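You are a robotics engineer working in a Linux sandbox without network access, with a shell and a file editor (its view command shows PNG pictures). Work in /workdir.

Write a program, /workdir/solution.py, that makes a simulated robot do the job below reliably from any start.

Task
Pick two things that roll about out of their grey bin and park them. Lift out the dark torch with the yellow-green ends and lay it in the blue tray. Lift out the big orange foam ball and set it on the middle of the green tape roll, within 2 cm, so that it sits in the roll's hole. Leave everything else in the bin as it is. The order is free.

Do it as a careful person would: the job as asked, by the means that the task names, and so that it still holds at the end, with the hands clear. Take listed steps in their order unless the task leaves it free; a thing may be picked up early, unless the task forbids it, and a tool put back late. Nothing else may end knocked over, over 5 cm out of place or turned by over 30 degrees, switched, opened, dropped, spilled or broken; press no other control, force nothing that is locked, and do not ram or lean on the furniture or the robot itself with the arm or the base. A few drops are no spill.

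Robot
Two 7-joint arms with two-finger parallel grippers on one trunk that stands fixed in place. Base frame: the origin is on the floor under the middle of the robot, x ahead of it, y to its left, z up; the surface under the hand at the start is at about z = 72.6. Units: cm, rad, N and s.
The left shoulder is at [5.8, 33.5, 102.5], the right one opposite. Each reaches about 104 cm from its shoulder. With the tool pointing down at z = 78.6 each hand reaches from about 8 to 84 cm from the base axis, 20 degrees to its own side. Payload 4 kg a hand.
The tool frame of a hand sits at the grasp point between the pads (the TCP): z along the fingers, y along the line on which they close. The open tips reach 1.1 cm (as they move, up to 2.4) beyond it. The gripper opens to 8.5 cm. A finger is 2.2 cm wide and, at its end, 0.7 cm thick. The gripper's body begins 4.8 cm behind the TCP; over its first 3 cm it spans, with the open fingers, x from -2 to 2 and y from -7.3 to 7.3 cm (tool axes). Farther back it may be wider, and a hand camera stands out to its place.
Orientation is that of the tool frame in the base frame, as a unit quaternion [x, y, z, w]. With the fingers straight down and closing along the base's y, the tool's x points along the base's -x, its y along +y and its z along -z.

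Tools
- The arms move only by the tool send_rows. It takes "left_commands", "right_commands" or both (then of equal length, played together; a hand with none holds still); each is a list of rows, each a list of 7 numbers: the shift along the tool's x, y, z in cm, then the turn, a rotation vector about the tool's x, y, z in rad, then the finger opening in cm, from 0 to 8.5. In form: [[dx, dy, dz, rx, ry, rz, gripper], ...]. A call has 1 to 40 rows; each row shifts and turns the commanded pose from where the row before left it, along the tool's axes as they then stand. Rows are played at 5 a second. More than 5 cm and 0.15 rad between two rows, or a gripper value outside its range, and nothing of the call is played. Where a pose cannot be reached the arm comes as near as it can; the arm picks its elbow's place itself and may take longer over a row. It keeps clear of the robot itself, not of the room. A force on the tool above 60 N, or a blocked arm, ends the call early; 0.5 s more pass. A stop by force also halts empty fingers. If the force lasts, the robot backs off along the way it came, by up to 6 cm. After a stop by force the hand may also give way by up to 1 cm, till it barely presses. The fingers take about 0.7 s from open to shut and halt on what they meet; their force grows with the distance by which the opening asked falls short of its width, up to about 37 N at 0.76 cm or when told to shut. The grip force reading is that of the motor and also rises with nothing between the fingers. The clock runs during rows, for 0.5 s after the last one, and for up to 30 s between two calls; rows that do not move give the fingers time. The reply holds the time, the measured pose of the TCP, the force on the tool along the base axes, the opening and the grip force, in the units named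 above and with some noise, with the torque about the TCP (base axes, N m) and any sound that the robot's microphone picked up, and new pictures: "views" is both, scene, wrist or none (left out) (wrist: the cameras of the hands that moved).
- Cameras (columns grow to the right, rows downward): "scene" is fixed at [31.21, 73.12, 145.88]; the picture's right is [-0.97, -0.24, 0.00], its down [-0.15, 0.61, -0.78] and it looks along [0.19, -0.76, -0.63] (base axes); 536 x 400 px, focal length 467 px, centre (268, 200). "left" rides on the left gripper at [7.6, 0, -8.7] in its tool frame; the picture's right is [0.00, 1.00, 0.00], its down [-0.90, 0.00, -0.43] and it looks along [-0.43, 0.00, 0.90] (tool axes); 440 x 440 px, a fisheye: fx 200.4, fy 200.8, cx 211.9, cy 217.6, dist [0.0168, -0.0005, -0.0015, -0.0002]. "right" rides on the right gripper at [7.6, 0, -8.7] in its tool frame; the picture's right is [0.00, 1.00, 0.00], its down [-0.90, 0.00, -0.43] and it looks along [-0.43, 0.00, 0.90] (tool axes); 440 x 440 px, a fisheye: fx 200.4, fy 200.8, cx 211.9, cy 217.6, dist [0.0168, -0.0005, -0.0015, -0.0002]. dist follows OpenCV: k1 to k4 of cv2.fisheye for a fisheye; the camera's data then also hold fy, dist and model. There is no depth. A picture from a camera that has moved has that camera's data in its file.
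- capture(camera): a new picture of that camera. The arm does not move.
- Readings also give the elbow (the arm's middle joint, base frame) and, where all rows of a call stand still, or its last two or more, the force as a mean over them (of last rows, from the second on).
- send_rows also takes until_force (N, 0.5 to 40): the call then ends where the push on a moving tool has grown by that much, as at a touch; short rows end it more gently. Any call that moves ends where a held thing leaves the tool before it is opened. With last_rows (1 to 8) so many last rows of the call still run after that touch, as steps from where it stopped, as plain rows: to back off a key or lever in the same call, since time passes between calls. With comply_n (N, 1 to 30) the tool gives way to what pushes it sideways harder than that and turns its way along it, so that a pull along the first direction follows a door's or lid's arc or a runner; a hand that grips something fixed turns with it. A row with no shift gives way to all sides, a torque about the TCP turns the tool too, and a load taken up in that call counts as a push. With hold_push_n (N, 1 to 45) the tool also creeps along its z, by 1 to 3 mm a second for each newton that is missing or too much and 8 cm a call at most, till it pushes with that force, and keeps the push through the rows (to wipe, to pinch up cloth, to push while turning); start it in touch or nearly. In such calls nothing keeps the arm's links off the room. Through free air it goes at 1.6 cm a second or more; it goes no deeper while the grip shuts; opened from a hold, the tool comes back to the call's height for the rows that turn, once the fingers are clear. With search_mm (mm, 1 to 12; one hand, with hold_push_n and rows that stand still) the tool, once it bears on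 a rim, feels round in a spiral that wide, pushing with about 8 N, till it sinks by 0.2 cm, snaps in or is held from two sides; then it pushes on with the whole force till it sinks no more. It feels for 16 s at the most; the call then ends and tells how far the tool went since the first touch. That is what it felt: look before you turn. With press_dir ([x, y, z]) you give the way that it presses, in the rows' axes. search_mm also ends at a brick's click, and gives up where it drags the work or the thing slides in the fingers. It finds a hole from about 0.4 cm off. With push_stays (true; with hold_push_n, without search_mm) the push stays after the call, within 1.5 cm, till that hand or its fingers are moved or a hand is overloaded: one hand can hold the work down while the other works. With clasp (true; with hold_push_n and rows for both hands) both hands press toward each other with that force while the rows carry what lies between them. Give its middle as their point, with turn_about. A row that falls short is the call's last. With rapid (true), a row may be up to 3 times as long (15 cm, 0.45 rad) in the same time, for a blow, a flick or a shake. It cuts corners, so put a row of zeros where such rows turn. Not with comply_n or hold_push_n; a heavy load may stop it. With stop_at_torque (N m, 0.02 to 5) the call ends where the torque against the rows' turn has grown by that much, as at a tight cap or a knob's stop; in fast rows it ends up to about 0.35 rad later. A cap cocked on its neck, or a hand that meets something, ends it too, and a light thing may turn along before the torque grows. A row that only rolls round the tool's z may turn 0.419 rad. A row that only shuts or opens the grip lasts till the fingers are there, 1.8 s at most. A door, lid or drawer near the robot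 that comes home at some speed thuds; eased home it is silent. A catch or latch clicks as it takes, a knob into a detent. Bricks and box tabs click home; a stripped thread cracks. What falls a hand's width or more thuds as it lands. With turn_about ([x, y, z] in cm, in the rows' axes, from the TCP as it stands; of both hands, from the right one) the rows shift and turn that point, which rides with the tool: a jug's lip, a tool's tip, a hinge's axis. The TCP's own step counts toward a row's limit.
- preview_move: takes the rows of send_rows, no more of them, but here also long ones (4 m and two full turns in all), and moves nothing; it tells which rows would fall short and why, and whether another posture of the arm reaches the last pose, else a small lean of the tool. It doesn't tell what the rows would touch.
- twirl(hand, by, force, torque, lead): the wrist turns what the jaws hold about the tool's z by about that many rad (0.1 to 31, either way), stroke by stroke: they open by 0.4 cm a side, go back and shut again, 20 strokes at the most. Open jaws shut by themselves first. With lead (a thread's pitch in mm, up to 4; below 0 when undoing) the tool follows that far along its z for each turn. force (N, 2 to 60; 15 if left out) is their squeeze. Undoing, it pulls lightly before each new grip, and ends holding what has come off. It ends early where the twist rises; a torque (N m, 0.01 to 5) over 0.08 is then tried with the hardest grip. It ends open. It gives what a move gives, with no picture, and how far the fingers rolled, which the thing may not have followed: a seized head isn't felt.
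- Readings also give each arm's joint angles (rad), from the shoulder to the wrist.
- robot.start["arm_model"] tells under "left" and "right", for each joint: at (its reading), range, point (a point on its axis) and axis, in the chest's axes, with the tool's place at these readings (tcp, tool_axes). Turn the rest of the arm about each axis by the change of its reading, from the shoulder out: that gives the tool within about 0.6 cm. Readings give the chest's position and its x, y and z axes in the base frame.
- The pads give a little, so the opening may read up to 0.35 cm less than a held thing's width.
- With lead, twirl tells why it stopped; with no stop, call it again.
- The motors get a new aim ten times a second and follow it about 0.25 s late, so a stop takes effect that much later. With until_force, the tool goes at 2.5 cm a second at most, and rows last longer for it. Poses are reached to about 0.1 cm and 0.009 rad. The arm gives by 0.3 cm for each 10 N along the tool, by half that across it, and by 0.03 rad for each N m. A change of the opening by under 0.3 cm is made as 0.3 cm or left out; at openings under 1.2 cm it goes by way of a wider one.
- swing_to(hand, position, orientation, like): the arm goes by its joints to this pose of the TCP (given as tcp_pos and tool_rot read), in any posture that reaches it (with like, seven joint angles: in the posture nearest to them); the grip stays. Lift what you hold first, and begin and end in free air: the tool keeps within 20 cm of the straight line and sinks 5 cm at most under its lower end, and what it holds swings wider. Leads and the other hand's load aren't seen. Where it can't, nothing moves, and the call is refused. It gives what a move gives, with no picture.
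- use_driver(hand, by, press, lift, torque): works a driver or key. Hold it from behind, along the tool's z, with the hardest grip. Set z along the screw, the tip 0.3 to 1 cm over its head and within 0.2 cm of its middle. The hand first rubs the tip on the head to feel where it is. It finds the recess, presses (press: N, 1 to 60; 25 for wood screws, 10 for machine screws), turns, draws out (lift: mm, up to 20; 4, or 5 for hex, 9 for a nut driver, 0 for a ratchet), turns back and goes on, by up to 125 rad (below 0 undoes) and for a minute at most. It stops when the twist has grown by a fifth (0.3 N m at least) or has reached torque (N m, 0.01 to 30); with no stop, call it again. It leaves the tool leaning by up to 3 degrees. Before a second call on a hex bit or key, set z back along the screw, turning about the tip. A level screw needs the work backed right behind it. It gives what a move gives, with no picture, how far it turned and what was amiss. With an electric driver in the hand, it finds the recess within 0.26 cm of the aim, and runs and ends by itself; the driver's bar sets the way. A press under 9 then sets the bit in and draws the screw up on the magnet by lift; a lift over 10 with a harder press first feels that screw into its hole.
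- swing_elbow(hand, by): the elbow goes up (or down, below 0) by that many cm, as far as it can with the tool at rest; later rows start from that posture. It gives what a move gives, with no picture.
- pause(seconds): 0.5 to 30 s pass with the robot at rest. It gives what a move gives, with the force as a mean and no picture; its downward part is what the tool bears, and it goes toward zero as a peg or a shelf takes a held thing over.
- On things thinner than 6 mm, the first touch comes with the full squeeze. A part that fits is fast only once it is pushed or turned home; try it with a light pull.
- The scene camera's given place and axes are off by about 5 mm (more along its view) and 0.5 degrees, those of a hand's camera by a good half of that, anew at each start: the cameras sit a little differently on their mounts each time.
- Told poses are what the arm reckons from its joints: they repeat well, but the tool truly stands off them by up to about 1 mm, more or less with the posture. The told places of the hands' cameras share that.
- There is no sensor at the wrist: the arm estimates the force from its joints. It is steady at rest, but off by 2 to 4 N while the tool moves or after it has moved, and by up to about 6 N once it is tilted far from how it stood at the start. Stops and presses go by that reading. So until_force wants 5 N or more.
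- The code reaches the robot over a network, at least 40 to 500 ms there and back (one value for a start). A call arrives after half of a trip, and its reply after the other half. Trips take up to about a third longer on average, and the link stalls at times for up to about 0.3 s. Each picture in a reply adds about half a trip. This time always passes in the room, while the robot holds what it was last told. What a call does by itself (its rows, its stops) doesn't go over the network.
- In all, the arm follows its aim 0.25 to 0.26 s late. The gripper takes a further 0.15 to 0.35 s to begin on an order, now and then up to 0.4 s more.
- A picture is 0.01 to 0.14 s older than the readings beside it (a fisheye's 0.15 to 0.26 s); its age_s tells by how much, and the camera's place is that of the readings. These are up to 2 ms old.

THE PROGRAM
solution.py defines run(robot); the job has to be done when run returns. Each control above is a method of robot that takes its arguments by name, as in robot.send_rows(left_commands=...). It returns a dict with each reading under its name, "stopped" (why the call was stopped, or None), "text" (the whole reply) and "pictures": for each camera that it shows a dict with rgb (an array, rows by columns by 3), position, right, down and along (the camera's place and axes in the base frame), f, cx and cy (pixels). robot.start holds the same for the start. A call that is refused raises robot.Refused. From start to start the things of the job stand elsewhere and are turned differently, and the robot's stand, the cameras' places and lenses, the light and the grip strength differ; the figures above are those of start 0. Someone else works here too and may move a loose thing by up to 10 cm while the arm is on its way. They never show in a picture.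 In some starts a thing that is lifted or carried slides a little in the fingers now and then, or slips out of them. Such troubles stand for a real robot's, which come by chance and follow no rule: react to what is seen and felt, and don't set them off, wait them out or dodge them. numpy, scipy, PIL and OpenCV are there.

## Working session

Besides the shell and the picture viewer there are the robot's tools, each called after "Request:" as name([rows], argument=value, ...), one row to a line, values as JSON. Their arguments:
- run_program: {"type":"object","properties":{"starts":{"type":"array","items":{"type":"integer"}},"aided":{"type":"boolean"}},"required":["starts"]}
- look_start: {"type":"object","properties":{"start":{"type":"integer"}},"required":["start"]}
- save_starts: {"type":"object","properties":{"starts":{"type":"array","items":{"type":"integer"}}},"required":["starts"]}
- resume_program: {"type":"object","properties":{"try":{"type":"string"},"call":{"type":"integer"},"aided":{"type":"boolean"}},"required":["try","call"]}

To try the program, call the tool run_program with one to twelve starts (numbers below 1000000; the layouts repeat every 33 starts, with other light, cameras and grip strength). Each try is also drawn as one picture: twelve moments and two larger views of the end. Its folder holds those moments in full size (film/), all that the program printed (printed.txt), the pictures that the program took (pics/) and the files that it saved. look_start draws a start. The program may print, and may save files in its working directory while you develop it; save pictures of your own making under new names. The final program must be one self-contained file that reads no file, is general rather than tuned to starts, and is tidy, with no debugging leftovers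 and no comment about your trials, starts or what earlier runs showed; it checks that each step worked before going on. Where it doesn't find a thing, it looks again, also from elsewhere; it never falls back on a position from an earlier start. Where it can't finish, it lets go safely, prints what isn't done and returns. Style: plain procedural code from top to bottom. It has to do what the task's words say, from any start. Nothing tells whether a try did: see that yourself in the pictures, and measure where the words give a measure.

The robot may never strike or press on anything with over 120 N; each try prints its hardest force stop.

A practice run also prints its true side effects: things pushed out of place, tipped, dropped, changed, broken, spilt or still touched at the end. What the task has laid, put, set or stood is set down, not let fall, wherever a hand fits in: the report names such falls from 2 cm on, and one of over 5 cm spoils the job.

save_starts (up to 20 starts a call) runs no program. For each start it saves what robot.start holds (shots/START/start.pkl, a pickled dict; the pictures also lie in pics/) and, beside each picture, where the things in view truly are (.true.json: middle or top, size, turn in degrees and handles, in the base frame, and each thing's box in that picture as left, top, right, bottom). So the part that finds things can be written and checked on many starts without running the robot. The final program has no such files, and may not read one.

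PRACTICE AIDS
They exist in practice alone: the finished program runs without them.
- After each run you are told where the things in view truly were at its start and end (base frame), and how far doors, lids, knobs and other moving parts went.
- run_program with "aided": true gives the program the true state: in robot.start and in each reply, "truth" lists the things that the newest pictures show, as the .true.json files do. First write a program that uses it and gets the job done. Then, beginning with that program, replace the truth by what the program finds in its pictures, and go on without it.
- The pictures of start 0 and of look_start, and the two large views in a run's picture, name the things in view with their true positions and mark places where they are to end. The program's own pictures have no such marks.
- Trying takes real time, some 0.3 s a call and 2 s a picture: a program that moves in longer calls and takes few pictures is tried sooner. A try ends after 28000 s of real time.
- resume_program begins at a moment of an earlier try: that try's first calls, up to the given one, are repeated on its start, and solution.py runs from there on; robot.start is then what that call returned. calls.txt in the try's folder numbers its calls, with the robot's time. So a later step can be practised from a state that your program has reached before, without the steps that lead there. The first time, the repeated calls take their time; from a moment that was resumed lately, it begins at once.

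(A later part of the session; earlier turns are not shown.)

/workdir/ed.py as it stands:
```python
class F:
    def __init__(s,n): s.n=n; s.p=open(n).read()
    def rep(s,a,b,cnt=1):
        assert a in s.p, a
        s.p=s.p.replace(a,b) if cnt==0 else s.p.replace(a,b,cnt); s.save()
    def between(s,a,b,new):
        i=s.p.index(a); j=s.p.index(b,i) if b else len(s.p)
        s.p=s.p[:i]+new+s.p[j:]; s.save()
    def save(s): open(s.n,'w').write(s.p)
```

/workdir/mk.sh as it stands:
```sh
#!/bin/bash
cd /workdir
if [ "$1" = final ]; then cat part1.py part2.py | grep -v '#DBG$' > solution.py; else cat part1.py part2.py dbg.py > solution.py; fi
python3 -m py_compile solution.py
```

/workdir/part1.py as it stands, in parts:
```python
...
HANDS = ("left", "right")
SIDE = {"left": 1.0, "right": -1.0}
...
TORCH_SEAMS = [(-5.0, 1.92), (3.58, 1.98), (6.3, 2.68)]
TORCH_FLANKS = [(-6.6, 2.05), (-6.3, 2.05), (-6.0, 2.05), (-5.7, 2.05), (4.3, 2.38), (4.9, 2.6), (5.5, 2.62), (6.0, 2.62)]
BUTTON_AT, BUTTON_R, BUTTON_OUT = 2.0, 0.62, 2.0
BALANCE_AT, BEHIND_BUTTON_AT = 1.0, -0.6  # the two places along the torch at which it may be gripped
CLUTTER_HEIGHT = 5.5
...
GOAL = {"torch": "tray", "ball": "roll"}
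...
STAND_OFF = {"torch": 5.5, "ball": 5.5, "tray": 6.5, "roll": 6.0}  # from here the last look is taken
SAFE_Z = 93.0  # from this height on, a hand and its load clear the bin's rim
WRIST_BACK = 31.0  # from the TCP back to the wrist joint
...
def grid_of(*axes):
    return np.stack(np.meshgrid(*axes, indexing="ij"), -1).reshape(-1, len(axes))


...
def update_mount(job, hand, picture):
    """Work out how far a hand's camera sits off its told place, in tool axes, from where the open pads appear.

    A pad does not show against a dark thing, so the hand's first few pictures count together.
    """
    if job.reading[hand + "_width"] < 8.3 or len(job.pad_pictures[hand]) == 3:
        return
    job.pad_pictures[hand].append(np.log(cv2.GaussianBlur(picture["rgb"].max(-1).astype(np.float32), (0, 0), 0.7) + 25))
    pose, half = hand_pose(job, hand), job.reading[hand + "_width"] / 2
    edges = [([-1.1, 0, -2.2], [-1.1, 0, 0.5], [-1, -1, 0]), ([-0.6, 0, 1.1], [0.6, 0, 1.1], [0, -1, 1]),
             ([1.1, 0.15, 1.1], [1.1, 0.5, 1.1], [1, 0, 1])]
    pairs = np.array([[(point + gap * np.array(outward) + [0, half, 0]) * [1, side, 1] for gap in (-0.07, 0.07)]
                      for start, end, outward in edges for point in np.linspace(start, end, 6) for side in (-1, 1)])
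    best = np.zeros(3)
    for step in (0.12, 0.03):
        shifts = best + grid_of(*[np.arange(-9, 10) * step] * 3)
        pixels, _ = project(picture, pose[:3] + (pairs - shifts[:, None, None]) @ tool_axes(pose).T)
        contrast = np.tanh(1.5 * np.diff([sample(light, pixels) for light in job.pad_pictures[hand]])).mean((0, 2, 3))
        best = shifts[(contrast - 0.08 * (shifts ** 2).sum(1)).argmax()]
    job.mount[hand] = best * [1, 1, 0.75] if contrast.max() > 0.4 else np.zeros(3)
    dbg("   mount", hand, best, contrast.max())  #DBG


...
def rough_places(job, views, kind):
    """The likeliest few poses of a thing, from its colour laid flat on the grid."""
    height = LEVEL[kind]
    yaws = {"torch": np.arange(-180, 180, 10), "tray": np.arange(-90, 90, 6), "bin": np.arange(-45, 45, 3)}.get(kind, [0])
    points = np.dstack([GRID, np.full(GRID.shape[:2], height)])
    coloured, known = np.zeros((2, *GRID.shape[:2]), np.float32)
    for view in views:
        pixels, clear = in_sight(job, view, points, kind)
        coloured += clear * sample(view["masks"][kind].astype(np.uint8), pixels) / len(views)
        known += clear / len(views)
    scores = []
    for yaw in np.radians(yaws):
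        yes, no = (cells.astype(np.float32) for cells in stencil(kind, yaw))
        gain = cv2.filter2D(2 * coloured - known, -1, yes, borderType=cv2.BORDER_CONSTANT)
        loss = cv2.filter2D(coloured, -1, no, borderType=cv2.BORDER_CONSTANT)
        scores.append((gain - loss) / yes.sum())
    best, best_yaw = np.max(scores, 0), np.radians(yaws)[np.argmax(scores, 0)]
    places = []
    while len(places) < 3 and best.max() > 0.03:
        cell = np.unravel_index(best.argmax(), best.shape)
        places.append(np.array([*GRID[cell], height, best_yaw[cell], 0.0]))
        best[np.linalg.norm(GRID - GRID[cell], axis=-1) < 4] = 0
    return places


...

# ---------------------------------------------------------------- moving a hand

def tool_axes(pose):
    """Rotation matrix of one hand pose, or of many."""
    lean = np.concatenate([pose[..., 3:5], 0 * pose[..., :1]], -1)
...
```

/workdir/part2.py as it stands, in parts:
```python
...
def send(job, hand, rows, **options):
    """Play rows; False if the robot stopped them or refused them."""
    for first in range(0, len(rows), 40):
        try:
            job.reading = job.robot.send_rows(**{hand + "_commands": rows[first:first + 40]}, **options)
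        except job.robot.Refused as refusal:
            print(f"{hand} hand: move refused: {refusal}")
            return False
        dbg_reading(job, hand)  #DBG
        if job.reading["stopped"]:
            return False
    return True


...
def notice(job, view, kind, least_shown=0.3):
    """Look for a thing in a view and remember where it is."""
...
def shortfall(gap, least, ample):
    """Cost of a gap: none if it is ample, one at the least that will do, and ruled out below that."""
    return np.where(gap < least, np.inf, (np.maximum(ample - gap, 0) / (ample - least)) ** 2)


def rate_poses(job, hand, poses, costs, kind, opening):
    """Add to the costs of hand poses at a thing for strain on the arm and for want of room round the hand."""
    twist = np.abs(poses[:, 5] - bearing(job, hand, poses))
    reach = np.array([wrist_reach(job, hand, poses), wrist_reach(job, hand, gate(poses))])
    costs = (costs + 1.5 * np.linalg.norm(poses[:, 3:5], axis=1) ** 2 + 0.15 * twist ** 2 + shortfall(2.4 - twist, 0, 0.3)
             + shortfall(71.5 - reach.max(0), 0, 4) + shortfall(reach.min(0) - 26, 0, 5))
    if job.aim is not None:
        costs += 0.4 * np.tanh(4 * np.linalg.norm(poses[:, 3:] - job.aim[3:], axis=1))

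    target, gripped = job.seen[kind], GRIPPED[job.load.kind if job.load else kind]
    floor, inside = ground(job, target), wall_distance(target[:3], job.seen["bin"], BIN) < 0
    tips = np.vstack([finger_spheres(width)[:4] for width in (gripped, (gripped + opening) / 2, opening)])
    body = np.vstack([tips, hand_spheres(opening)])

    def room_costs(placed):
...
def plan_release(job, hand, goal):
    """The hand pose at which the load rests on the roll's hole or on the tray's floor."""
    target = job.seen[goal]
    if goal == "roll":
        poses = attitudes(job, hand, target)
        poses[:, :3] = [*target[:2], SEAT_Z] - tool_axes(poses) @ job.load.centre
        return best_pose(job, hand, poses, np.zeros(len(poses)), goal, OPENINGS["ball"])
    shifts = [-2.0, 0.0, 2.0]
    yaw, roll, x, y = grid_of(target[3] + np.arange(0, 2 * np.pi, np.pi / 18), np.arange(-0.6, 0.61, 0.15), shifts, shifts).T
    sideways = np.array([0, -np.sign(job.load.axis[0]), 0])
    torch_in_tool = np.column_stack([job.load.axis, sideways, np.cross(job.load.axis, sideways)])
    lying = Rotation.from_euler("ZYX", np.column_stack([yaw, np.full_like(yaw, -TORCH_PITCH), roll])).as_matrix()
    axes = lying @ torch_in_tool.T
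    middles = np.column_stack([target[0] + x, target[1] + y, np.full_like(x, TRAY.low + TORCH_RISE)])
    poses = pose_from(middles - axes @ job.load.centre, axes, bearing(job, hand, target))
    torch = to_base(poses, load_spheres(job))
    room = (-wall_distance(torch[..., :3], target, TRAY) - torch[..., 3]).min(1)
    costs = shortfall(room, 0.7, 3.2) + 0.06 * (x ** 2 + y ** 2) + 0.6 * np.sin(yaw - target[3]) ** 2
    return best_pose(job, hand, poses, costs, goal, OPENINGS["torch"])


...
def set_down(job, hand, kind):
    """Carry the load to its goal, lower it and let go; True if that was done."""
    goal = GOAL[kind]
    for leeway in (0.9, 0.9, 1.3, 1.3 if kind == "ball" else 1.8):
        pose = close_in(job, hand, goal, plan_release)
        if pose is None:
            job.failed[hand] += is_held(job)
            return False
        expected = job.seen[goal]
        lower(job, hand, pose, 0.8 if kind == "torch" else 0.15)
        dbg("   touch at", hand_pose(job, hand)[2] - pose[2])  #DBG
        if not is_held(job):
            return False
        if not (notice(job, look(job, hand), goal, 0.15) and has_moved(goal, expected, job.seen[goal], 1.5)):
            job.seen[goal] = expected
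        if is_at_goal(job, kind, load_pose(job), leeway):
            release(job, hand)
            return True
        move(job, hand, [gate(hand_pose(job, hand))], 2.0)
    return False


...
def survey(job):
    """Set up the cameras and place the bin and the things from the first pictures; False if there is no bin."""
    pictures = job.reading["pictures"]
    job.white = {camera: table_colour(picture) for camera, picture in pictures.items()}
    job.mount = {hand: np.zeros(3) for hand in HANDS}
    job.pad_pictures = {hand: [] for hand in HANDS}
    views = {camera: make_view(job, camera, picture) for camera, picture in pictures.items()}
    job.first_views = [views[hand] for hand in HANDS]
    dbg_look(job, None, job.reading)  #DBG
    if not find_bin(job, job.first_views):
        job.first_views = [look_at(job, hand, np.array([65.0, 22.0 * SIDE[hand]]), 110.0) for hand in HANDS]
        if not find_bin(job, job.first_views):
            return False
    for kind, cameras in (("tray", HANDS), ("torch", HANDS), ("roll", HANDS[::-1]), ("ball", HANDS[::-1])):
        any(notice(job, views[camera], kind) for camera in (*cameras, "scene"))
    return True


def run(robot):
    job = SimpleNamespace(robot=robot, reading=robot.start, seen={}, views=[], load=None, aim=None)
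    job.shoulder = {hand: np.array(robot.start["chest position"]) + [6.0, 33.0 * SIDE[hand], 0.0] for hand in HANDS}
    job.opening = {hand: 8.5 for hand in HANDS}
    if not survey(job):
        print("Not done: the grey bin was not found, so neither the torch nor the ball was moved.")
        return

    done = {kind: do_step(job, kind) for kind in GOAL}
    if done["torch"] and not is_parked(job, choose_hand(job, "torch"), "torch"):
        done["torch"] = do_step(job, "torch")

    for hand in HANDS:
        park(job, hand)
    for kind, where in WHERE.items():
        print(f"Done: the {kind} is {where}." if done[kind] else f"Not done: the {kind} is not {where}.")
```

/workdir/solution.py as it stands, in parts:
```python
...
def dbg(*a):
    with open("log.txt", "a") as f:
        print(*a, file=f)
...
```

Request:
run_program(starts=[198,200,202,204,206,211], aided=true)

```text
start 198: the program ran to its end; ended at 81 s after 43 calls; force stops 0; side effects: torch was dropped, not set down; torch was let fall 15 cm into its place; picture: runs/017_start198/film.png
truly, at the start (base frame, cm): torch middle [70.7, 18.0, 75.3], turned -4.0 degrees; sorting tray middle [34.3, 12.3, 74.0], turned -105.0 degrees; big foam ball middle [83.9, -18.1, 76.3], turned -6.0 degrees; insulating tape middle [42.6, -9.7, 72.9], turned -45.0 degrees; pill bottle lid middle [58.3, 9.5, 77.7], turned 110.0 degrees; toy block middle [58.4, 18.2, 74.5], turned -62.0 degrees; pill bottle middle [58.3, 9.5, 75.5], turned 110.0 degrees; stacking cup middle [62.0, -13.0, 75.1], turned -90.0 degrees; sleeved eraser middle [66.5, -1.5, 73.6], turned -40.0 degrees; long toy block middle [72.5, -14.5, 74.5], turned -75.0 degrees; small eraser middle [83.4, 20.3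, 73.7], turned -86.0 degrees
truly, at the end (base frame, cm): torch middle [35.0, 19.1, 74.7], turned -18.0 degrees; sorting tray middle [33.9, 12.4, 74.0], turned -105.0 degrees; big foam ball middle [83.9, -18.1, 76.3], turned -6.0 degrees; insulating tape middle [42.6, -9.7, 72.9], turned -45.0 degrees; clip box middle [55.5, -57.2, 73.3], turned -10.0 degrees; long toy block middle [58.0, -49.0, 73.5], turned -65.0 degrees; kitchen scale tare button middle [56.4, -77.0, 73.9], slid to -0.0 (shut 0.0, open 0.2); kitchen scale middle [65.0, -71.5, 72.9], turned -90.0 degrees
truly, parts that move: kitchen scale tare button slides from 0 (shut) to 2 (open) mm: -0 at the start, -0 to -0 on the way, -0 at the end; torch button slides from 0 (shut) to 2 (open) mm: -0 at the start, -0 to -0 on the way, -0 at the end; tape measure tab slides from 0 (shut) to 110 (open) mm: -0 at the start, -0 to -0 on the way, -0 at the end; peg jaw turns from 0 (shut) to 22 (open) degrees: -0 at the start, -0 to -0 on the way, -0 at the end
The torch is not in the fingers.
Done: the torch is in the blue tray.
Not done: the ball is not in the hole of the green tape roll.

start 200: the program ran to its end; ended at 112 s after 64 calls; force stops 0; side effects: torch was dropped, not set down; torch was let fall 7 cm into its place; picture: runs/017_start200/film.png
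truly, at the start (base frame, cm): torch middle [70.7, 23.0, 75.3], turned -4.0 degrees; sorting tray middle [37.5, 15.7, 74.0], turned 11.0 degrees; big foam ball middle [89.2, -9.9, 76.3], turned 153.0 degrees; insulating tape middle [37.2, -19.4, 72.9], turned -43.0 degrees; pill bottle lid middle [58.3, 14.5, 77.7], turned 110.0 degrees; toy block middle [58.4, 23.2, 74.5], turned -62.0 degrees; pill bottle middle [58.3, 14.5, 75.5], turned 110.0 degrees; stacking cup middle [62.0, -8.0, 75.1], turned -90.0 degrees; sleeved eraser middle [66.5, 3.5, 73.6], turned -40.0 degrees; long toy block middle [58.0, -44.0, 73.5], turned -65.0 degrees; long toy block middle [72.5, -9.5, 74.5], turned -75.0 degrees; clip box middle [55.5, -52.2, 73.3], turned -10.0 degrees; small eraser middle [83.4, 25.3, 73.7], turned -86.0 degrees; checker board middle [72.5, -45.0, 72.5], turned -86.0 degrees; marker cap middle [78.9, -2.2, 73.9], turned 158.0 degrees; tape measure middle [86.6, 16.9, 74.9], turned -10.0 degrees
truly, at the end (base frame, cm): torch middle [37.8, 15.9, 74.7], turned -68.0 degrees; sorting tray middle [37.6, 15.7, 74.0], turned 11.0 degrees; big foam ball middle [89.2, -9.9, 76.3], turned 153.0 degrees; insulating tape middle [37.2, -19.4, 72.9], turned -43.0 degrees; clip box middle [55.5, -52.2, 73.3], turned -10.0 degrees; long toy block middle [58.0, -44.0, 73.5], turned -65.0 degrees; kitchen scale tare button middle [56.4, -72.0, 73.9], slid to -0.0 (shut 0.0, open 0.2); kitchen scale middle [65.0, -66.5, 72.9], turned -90.0 degrees
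truly, parts that move: kitchen scale tare button slides from 0 (shut) to 2 (open) mm: -0 at the start, -0 to -0 on the way, -0 at the end; tape measure tab slides from 0 (shut) to 110 (open) mm: -0 at the start, -0 to -0 on the way, -0 at the end; torch button slides from 0 (shut) to 2 (open) mm: -0 at the start, -0 to -0 on the way, -0 at the end; peg jaw turns from 0 (shut) to 22 (open) degrees: -0 at the start, -0 to -0 on the way, -0 at the end
The torch is not in the fingers.
Done: the torch is in the blue tray.
Not done: the ball is not in the hole of the green tape roll.

start 202: the program ran to its end; ended at 107 s after 69 calls; force stops 0; side effects: torch was dropped, not set down; torch was let fall 12 cm into its place; picture: runs/017_start202/film.png
truly, at the start (base frame, cm): torch middle [65.7, 18.0, 75.3], turned -4.0 degrees; sorting tray middle [32.5, 29.0, 74.0], turned 90.0 degrees; big foam ball middle [82.8, -17.2, 76.3], turned 31.0 degrees; insulating tape middle [27.6, -34.5, 72.9], turned 180.0 degrees; stacking cup middle [57.0, -13.0, 75.1], turned -90.0 degrees; long toy block middle [67.5, -14.5, 74.5], turned -75.0 degrees; sleeved eraser middle [61.5, -1.5, 73.6], turned -40.0 degrees; pill bottle lid middle [53.3, 9.5, 77.7], turned 110.0 degrees; marker cap middle [73.9, -7.2, 73.9], turned 158.0 degrees; pill bottle middle [53.3, 9.5, 75.5], turned 110.0 degrees; long toy block middle [53.0, -49.0, 73.5], turned -65.0 degrees; marker middle [75.9, -2.5, 73.7], turned 158.0 degrees
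truly, at the end (base frame, cm): torch middle [32.3, 29.1, 74.7], turned 40.0 degrees; sorting tray middle [32.5, 29.0, 74.0], turned 90.0 degrees; big foam ball middle [82.8, -17.2, 76.3], turned 31.0 degrees; insulating tape middle [27.6, -34.5, 72.9], turned 180.0 degrees; clip box middle [50.5, -57.2, 73.3], turned -10.0 degrees; long toy block middle [53.0, -49.0, 73.5], turned -65.0 degrees; torch button middle [35.0, 29.3, 76.0], slid to -0.0 (shut 0.0, open 0.2); kitchen scale tare button middle [51.4, -77.0, 73.9], slid to -0.0 (shut 0.0, open 0.2); kitchen scale middle [60.0, -71.5, 72.9], turned -90.0 degrees; checker board middle [67.5, -50.0, 72.5], turned -86.0 degrees
truly, parts that move: kitchen scale tare button slides from 0 (shut) to 2 (open) mm: -0 at the start, -0 to -0 on the way, -0 at the end; tape measure tab slides from 0 (shut) to 110 (open) mm: -0 at the start, -0 to -0 on the way, -0 at the end; torch button slides from 0 (shut) to 2 (open) mm: -0 at the start, -0 to -0 on the way, -0 at the end; peg jaw turns from 0 (shut) to 22 (open) degrees: -0 at the start, -0 to -0 on the way, -0 at the end
The torch is not in the fingers.
Done: the torch is in the blue tray.
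Not done: the ball is not in the hole of the green tape roll.

start 204: the program ran to its end; ended at 107 s after 68 calls; force stops 0; side effects: torch was dropped, not set down; torch was let fall 16 cm into its place; picture: runs/017_start204/film.png
truly, at the start (base frame, cm): torch middle [65.7, 23.0, 75.3], turned -4.0 degrees; sorting tray middle [32.7, 13.0, 74.0], turned 106.0 degrees; big foam ball middle [75.6, -12.3, 76.3], turned 29.0 degrees; insulating tape middle [28.8, -24.2, 72.9], turned 109.0 degrees; pill bottle lid middle [53.3, 14.5, 77.7], turned 110.0 degrees; toy block middle [53.4, 23.2, 74.5], turned -62.0 degrees; stacking cup middle [57.0, -8.0, 75.1], turned -90.0 degrees; pill bottle middle [53.3, 14.5, 75.5], turned 110.0 degrees; long toy block middle [67.5, -9.5, 74.5], turned -75.0 degrees; long toy block middle [53.0, -44.0, 73.5], turned -65.0 degrees; sleeved eraser middle [61.5, 3.5, 73.6], turned -40.0 degrees; clip box middle [50.5, -52.2, 73.3], turned -10.0 degrees; checker board middle [67.5, -45.0, 72.5], turned -86.0 degrees; marker cap middle [73.9, -2.2, 73.9], turned 158.0 degrees
truly, at the end (base frame, cm): torch middle [30.6, 13.3, 74.7], turned -23.0 degrees; sorting tray middle [32.7, 13.2, 74.0], turned 106.0 degrees; big foam ball middle [75.6, -12.3, 76.3], turned 29.0 degrees; insulating tape middle [28.8, -24.2, 72.9], turned 109.0 degrees; clip box middle [50.5, -52.2, 73.3], turned -10.0 degrees; long toy block middle [53.0, -44.0, 73.5], turned -65.0 degrees; kitchen scale tare button middle [51.4, -72.0, 73.9], slid to -0.0 (shut 0.0, open 0.2); kitchen scale middle [60.0, -66.5, 72.9], turned -90.0 degrees; checker board middle [67.5, -45.0, 72.5], turned -86.0 degrees; toy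 block middle [53.4, 23.2, 74.5], turned -62.0 degrees
truly, parts that move: kitchen scale tare button slides from 0 (shut) to 2 (open) mm: -0 at the start, -0 to -0 on the way, -0 at the end; torch button slides from 0 (shut) to 2 (open) mm: -0 at the start, -0 to -0 on the way, -0 at the end; tape measure tab slides from 0 (shut) to 110 (open) mm: -0 at the start, -0 to -0 on the way, -0 at the end; peg jaw turns from 0 (shut) to 22 (open) degrees: -0 at the start, -0 to -0 on the way, -0 at the end
The torch is not in the fingers.
Done: the torch is in the blue tray.
Not done: the ball is not in the hole of the green tape roll.

start 206: the program ran to its end; ended at 110 s after 64 calls; force stops 0; side effects: torch was dropped, not set down; torch was let fall 8 cm into its place; picture: runs/017_start206/film.png
truly, at the start (base frame, cm): torch middle [65.7, 18.0, 75.3], turned -4.0 degrees; sorting tray middle [30.6, 6.9, 74.0], turned -21.0 degrees; big foam ball middle [75.9, -16.4, 76.3], turned 108.0 degrees; insulating tape middle [37.4, -22.9, 72.9], turned -105.0 degrees; pill bottle lid middle [53.3, 9.5, 77.7], turned 110.0 degrees; toy block middle [53.4, 18.2, 74.5], turned -62.0 degrees; pill bottle middle [53.3, 9.5, 75.5], turned 110.0 degrees; torch button middle [67.8, 17.2, 77.3], slid to -0.0 (shut 0.0, open 0.2); sleeved eraser middle [61.5, -1.5, 73.6], turned -40.0 degrees; small eraser middle [78.4, 20.3, 73.7], turned -86.0 degrees; stacking cup middle [57.0, -13.0, 75.1], turned -90.0 degrees; small pale toy block middle [81.7, 20.1, 74.3], turned -82.0 degrees; tape measure middle [81.6, 11.9, 74.9], turned -10.0 degrees; long toy block middle [53.0, -49.0, 73.5], turned -65.0 degrees; long toy block middle [67.5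, -14.5, 74.5], turned -75.0 degrees; marker middle [75.9, -2.5, 73.7], turned 158.0 degrees
truly, at the end (base frame, cm): torch middle [30.3, 7.1, 74.7], turned -91.0 degrees; sorting tray middle [30.6, 7.0, 74.0], turned -21.0 degrees; big foam ball middle [75.9, -16.4, 76.3], turned 108.0 degrees; insulating tape middle [37.4, -22.9, 72.9], turned -105.0 degrees; clip box middle [50.5, -57.2, 73.3], turned -10.0 degrees; long toy block middle [53.0, -49.0, 73.5], turned -65.0 degrees; kitchen scale tare button middle [51.4, -77.0, 73.9], slid to -0.0 (shut 0.0, open 0.2); kitchen scale middle [60.0, -71.5, 72.9], turned -90.0 degrees; checker board middle [67.5, -50.0, 72.5], turned -86.0 degrees
truly, parts that move: torch button slides from 0 (shut) to 2 (open) mm: -0 at the start, -0 to -0 on the way, -0 at the end; kitchen scale tare button slides from 0 (shut) to 2 (open) mm: -0 at the start, -0 to -0 on the way, -0 at the end; tape measure tab slides from 0 (shut) to 110 (open) mm: -0 at the start, -0 to -0 on the way, -0 at the end; peg jaw turns from 0 (shut) to 22 (open) degrees: -0 at the start, -0 to -0 on the way, -0 at the end
The torch is not in the fingers.
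Done: the torch is in the blue tray.
Not done: the ball is not in the hole of the green tape roll.

start 211: the program ran to its end; ended at 138 s after 68 calls; force stops 0; side effects: torch was dropped, not set down; torch was let fall 7 cm into its place; picture: runs/017_start211/film.png
truly, at the start (base frame, cm): torch middle [65.7, 23.0, 75.3], turned -4.0 degrees; sorting tray middle [37.2, 23.7, 74.0], turned -1.0 degrees; big foam ball middle [83.4, -12.1, 76.3], turned 67.0 degrees; insulating tape middle [37.0, -7.8, 72.9], turned -27.0 degrees; stacking cup middle [57.0, -8.0, 75.1], turned -90.0 degrees; long toy block middle [67.5, -9.5, 74.5], turned -75.0 degrees; toy block middle [53.4, 23.2, 74.5], turned -62.0 degrees; sleeved eraser middle [61.5, 3.5, 73.6], turned -40.0 degrees; pill bottle lid middle [53.3, 14.5, 77.7], turned 110.0 degrees; marker cap middle [73.9, -2.2, 73.9], turned 158.0 degrees; pill bottle middle [53.3, 14.5, 75.5], turned 110.0 degrees; marker middle [75.9, 2.5, 73.7], turned 158.0 degrees; long toy block middle [53.0, -44.0, 73.5], turned -65.0 degrees; small eraser middle [78.4, 25.3, 73.7], turned -86.0 degrees; small pale toy block middle [81.7, 25.1, 74.3], turned -82.0 degrees
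truly, at the end (base frame, cm): torch middle [34.6, 23.6, 74.7], turned -71.0 degrees; sorting tray middle [37.1, 23.7, 74.0], turned -1.0 degrees; big foam ball middle [83.4, -12.1, 76.3], turned 67.0 degrees; insulating tape middle [37.0, -7.8, 72.9], turned -27.0 degrees; clip box middle [50.5, -52.2, 73.3], turned -10.0 degrees; long toy block middle [53.0, -44.0, 73.5], turned -65.0 degrees; kitchen scale tare button middle [51.4, -72.0, 73.9], slid to -0.0 (shut 0.0, open 0.2); kitchen scale middle [60.0, -66.5, 72.9], turned -90.0 degrees; checker board middle [67.5, -45.0, 72.5], turned -86.0 degrees; toy block middle [53.4, 23.2, 74.5], turned -62.0 degrees
truly, parts that move: kitchen scale tare button slides from 0 (shut) to 2 (open) mm: -0 at the start, -0 to -0 on the way, -0 at the end; torch button slides from 0 (shut) to 2 (open) mm: -0 at the start, -0 to -0 on the way, -0 at the end; tape measure tab slides from 0 (shut) to 110 (open) mm: -0 at the start, -0 to -0 on the way, -0 at the end; peg jaw turns from 0 (shut) to 22 (open) degrees: -0 at the start, -0 to -0 on the way, -0 at the end
The torch is not in the fingers.
Done: the torch is in the blue tray.
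Not done: the ball is not in the hole of the green tape roll.
```

```bash
cd /workdir; grep -E "plan|attempt|FAULT|torch \[" runs/017_start198/log.txt | tail -8 | cut -c1-160; cp part1.py part1_v3.py; cp part2.py part2_v3.py; ./mk.sh final; awk 'length>120{print FILENAME": "FNR": "length}' solution.py; python3 -m pyflakes solution.py 2>&1 | head; python3 - <<'EOF'
import ast,re
src=open('/workdir/solution.py').read()
t=ast.parse(src)
names=[]
for n in t.body:
    if isinstance(n,ast.FunctionDef): names.append(n.name)
    if isinstance(n,ast.Assign):
        for x in ast.walk(n.targets[0]):
            if isinstance(x,ast.Name): names.append(x.id)
for n in names:
    if len(re.findall(r'\b'+n+r'\b',src))<2: print('unused',n)
print(sorted(set(re.findall(r'job\.(\w+)',src))))
for f in t.body:
    if isinstance(f,ast.FunctionDef):
        used={x.id for x in ast.walk(f) if isinstance(x,ast.Name) and isinstance(x.ctx,ast.Load)}
        st={x.id for x in ast.walk(f) if isinstance(x,ast.Name) and isinstance(x.ctx,ast.Store)}|{a.arg for a in f.args.args}|{h.name for h in ast.walk(f) if isinstance(h,ast.ExceptHandler) and h.name}
        if st-used-{'_'}: print(f.name,st-used-{'_'})
EOF
```

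```text
   plan tray [35.39 11.81 75.61 -0.02 -0.05 -0.43] cost 0.06 opening 6.0 reach 35.0
FAULT drop from 15.344874577203143
attempt failed
   #9 left torch [35.4  19.08 74.6  -0.32  0.04] (1.0, 1.0, 1.0) truth [35.0, 19.1, 74.7] -18.0
attempt failed
   #10 left torch [35.38 19.06 74.6  -0.33  0.04] (1.0, 1.0, 1.0) truth [35.0, 19.1, 74.7] -18.0
   #11 left torch [35.37 19.05 74.61 -0.32  0.04] (1.0, 1.0, 1.0) truth [35.0, 19.1, 74.7] -18.0
   #12 left torch [35.38 19.04 74.61 -0.32  0.04] (1.0, 1.0, 1.0) truth [35.0, 19.1, 74.7] -18.0
solution.py: 30: 122
solution.py: 329: 122
solution.py: 781: 122
solution.py: 882: 125
python3.13: No module named pyflakes
unused run
['aim', 'bumps', 'failed', 'first_views', 'load', 'mount', 'opening', 'pad_pictures', 'reading', 'robot', 'room', 'seen', 'shoulder', 'views', 'white']
travel {'refusal'}
```

```bash
cd /workdir; cat > e.py <<'EOF'
from ed import F
f=F('part1.py')
f.rep('''TORCH_FLANKS = [(-6.6, 2.05), (-6.3, 2.05), (-6.0, 2.05), (-5.7, 2.05), (4.3, 2.38), (4.9, 2.6), (5.5, 2.62), (6.0, 2.62)]
''','''TORCH_FLANKS = [(-6.6, 2.05), (-6.3, 2.05), (-6.0, 2.05), (-5.7, 2.05),
                (4.3, 2.38), (4.9, 2.6), (5.5, 2.62), (6.0, 2.62)]
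''')
f.rep('''    yaws = {"torch": np.arange(-180, 180, 10), "tray": np.arange(-90, 90, 6), "bin": np.arange(-45, 45, 3)}.get(kind, [0])
''','''    yaws = {"torch": range(-180, 180, 10), "tray": range(-90, 90, 6), "bin": range(-45, 45, 3)}.get(kind, [0])
''')
f.rep('''    job.pad_pictures[hand].append(np.log(cv2.GaussianBlur(picture["rgb"].max(-1).astype(np.float32), (0, 0), 0.7) + 25))
''','''    brightness = cv2.GaussianBlur(picture["rgb"].max(-1).astype(np.float32), (0, 0), 0.7)
    job.pad_pictures[hand].append(np.log(brightness + 25))
''')
f.rep('''

# ---------------------------------------------------------------- moving a hand
''','''

# ---------------------------------------------------------------- moving a hand
''')
f=F('part2.py')
f.rep('''    except job.robot.Refused as refusal:
        dbg("swing refused", refusal)  #DBG
''','''    except job.robot.Refused as refusal:
        print(f"{hand} hand: swing refused: {refusal}")
''')
f.rep('''    costs = (costs + 1.5 * np.linalg.norm(poses[:, 3:5], axis=1) ** 2 + 0.15 * twist ** 2 + shortfall(2.4 - twist, 0, 0.3)
             + shortfall(71.5 - reach.max(0), 0, 4) + shortfall(reach.min(0) - 26, 0, 5))
''','''    costs = costs + 1.5 * np.linalg.norm(poses[:, 3:5], axis=1) ** 2 + 0.15 * twist ** 2
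    costs += shortfall(2.4 - twist, 0, 0.3) + shortfall(71.5 - reach.max(0), 0, 4) + shortfall(reach.min(0) - 26, 0, 5)
''')
f.rep('''    shifts = [-2.0, 0.0, 2.0]
    yaw, roll, x, y = grid_of(target[3] + np.arange(0, 2 * np.pi, np.pi / 18), np.arange(-0.6, 0.61, 0.15), shifts, shifts).T
''','''    yaws, shifts = target[3] + np.arange(0, 2 * np.pi, np.pi / 18), [-2.0, 0.0, 2.0]
    yaw, roll, x, y = grid_of(yaws, np.arange(-0.6, 0.61, 0.15), shifts, shifts).T
''')
f.rep('''    job.mount = {hand: np.zeros(3) for hand in HANDS}
    job.pad_pictures = {hand: [] for hand in HANDS}
''','')
f.rep('''        any(notice(job, views[camera], kind) for camera in (*cameras, "scene"))
''','''        for camera in (*cameras, "scene"):
            if notice(job, views[camera], kind):
                break
''')
f.between('def run(robot):','    if not survey(job):','''def new_job(robot):
    """All that the program keeps track of."""
    chest = np.array(robot.start["chest position"])
    return SimpleNamespace(
        robot=robot,
        reading=robot.start,  # the reply to the last move
        shoulder={hand: chest + [6.0, 33.0 * SIDE[hand], 0.0] for hand in HANDS},
        opening={hand: 8.5 for hand in HANDS},  # the opening last asked of each hand
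        white={},  # the table's colour in each camera
        mount={hand: np.zeros(3) for hand in HANDS},  # how far each hand's camera sits off its told place
        pad_pictures={hand: [] for hand in HANDS},
        first_views=[],  # views of the whole bin
        views=[],  # the last two views from a hand
        seen={},  # the pose at which each thing was last seen
        load=None,  # the thing in a hand
        aim=None,  # the hand pose last planned
        room=None,  # the opening that there is room for at that pose
        failed={},  # how often each hand found no way to do the present step
        bumps=0)  # how often the fingers met something in the present step


def run(robot):
    job = new_job(robot)
''')
f.rep('''    goal = GOAL[kind]
    for leeway in (0.9, 0.9, 1.3, 1.3 if kind == "ball" else 1.8):
''','''    goal = GOAL[kind]
    for leeway in LEEWAYS[kind]:
''')
f=F('part1.py')
f.rep('''SAFE_Z = 93.0''','''LEEWAYS = {"torch": (0.9, 0.9, 1.3, 1.8), "ball": (0.9, 0.9, 1.3, 1.3)}  # how near its rest it is let go, try by try
SAFE_Z = 93.0''')
EOF
python3 e.py; ./mk.sh final; awk 'length>120{print FILENAME": "FNR": "length}' solution.py; sed -n 505,535p solution.py; tail -95 solution.py; ./mk.sh
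```

```text
def hand_pose(job, hand):
    """A hand's measured pose. Its yaw is unwound by the last joint, which cannot turn right round."""
    position = np.array(job.reading[hand + "_tcp_pos"])
    twist = -SIDE[hand] * job.reading[hand + "_joint angles"][6]
    return pose_from(position, Rotation.from_quat(job.reading[hand + "_tool_rot"]).as_matrix(),
                     bearing(job, hand, position) + twist)


def to_base(pose, spheres):
    """Spheres of the tool frame, placed at one hand pose or at many."""
    centres = pose[..., None, :3] + spheres[:, :3] @ np.swapaxes(tool_axes(pose), -1, -2)
    return np.concatenate([centres, np.broadcast_to(spheres[:, 3:], (*centres.shape[:-1], 1))], -1)


def wrist_reach(job, hand, pose):
    """Distance from the shoulder to the wrist at one hand pose, or at many."""
    return np.linalg.norm(pose[..., :3] - WRIST_BACK * tool_axes(pose)[..., 2] - job.shoulder[hand], axis=-1)


def backed_off(pose, distance):
    """Hand poses drawn back along the fingers."""
    shift = tool_axes(pose)[..., 2] * np.asarray(distance)[..., None]
    return np.concatenate([pose[..., :3] - shift, pose[..., 3:]], -1)


def gate(pose):
    """Hand poses drawn back along the fingers up to the safe height."""
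    return backed_off(pose, np.maximum(SAFE_Z - pose[..., 2], 0) / -tool_axes(pose)[..., 2, 2])


            view = hiding(view, kind, job.seen[kind])
            if goal == "roll" and shows_roll_wall(job, view) or notice(job, view, goal):
                return is_at_goal(job, kind, job.seen[kind], 1.3)
    del job.seen[goal]
    return False


def choose_hand(job, kind):
    """The hand nearest to a thing and its goal, unless it has failed to reach them; the other one makes way."""
    places = [job.seen.get(name, job.seen["bin"])[:3] for name in (kind, GOAL[kind])]
    hand, other = sorted(HANDS, key=lambda hand: np.linalg.norm(job.shoulder[hand] - places, axis=1).sum()
                         + 100 * (job.failed[hand] // 2))
    park(job, other)
    return hand


def do_step(job, kind):
    """Move one thing to its goal, starting afresh from wherever it lies if something goes wrong.

    A thing that has fallen is taken up and set down again, even if it landed at its goal.
    """
    job.failed, job.bumps, missing, fell = {hand: 0 for hand in HANDS}, 0, 0, False
    for _ in range(8):
        hand = choose_hand(job, kind)
        if not ((GOAL[kind] in job.seen or find(job, hand, GOAL[kind])) and find(job, hand, kind)):
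            job.failed[hand] += 2
            missing += 1
            if missing == 2:
                print(f"The {kind} or its {GOAL[kind]} is nowhere to be seen.")
                return False
            continue
        find_bin(job, job.first_views + job.views[-1:])
        in_place = is_at_goal(job, kind, job.seen[kind], 1.3) and not fell
        if (in_place or pick(job, hand, kind) and set_down(job, hand, kind)) and is_parked(job, hand, kind):
            return True
        fell = job.load and not is_held(job) and rise_of(job, kind, load_pose(job)) > 1.5
        if job.load:
            free_hand(job, hand)
        if job.bumps == 4:
            break
    return False


def survey(job):
    """Set up the cameras and place the bin and the things from the first pictures; False if there is no bin."""
    pictures = job.reading["pictures"]
    job.white = {camera: table_colour(picture) for camera, picture in pictures.items()}
    views = {camera: make_view(job, camera, picture) for camera, picture in pictures.items()}
    job.first_views = [views[hand] for hand in HANDS]
    if not find_bin(job, job.first_views):
        job.first_views = [look_at(job, hand, np.array([65.0, 22.0 * SIDE[hand]]), 110.0) for hand in HANDS]
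        if not find_bin(job, job.first_views):
            return False
    for kind, cameras in (("tray", HANDS), ("torch", HANDS), ("roll", HANDS[::-1]), ("ball", HANDS[::-1])):
        for camera in (*cameras, "scene"):
            if notice(job, views[camera], kind):
                break
    return True


def new_job(robot):
    """All that the program keeps track of."""
    chest = np.array(robot.start["chest position"])
    return SimpleNamespace(
        robot=robot,
        reading=robot.start,  # the reply to the last move
        shoulder={hand: chest + [6.0, 33.0 * SIDE[hand], 0.0] for hand in HANDS},
        opening={hand: 8.5 for hand in HANDS},  # the opening last asked of each hand
        white={},  # the table's colour in each camera
        mount={hand: np.zeros(3) for hand in HANDS},  # how far each hand's camera sits off its told place
        pad_pictures={hand: [] for hand in HANDS},
        first_views=[],  # views of the whole bin
        views=[],  # the last two views from a hand
        seen={},  # the pose at which each thing was last seen
        load=None,  # the thing in a hand
        aim=None,  # the hand pose last planned
        room=None,  # the opening that there is room for at that pose
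        failed={},  # how often each hand found no way to do the present step
        bumps=0)  # how often the fingers met something in the present step


def run(robot):
    job = new_job(robot)
    if not survey(job):
        print("Not done: the grey bin was not found, so neither the torch nor the ball was moved.")
        return

    done = {kind: do_step(job, kind) for kind in GOAL}
    if done["torch"] and not is_parked(job, choose_hand(job, "torch"), "torch"):
        done["torch"] = do_step(job, "torch")

    for hand in HANDS:
        park(job, hand)
    for kind, where in WHERE.items():
        print(f"Done: the {kind} is {where}." if done[kind] else f"Not done: the {kind} is not {where}.")
```

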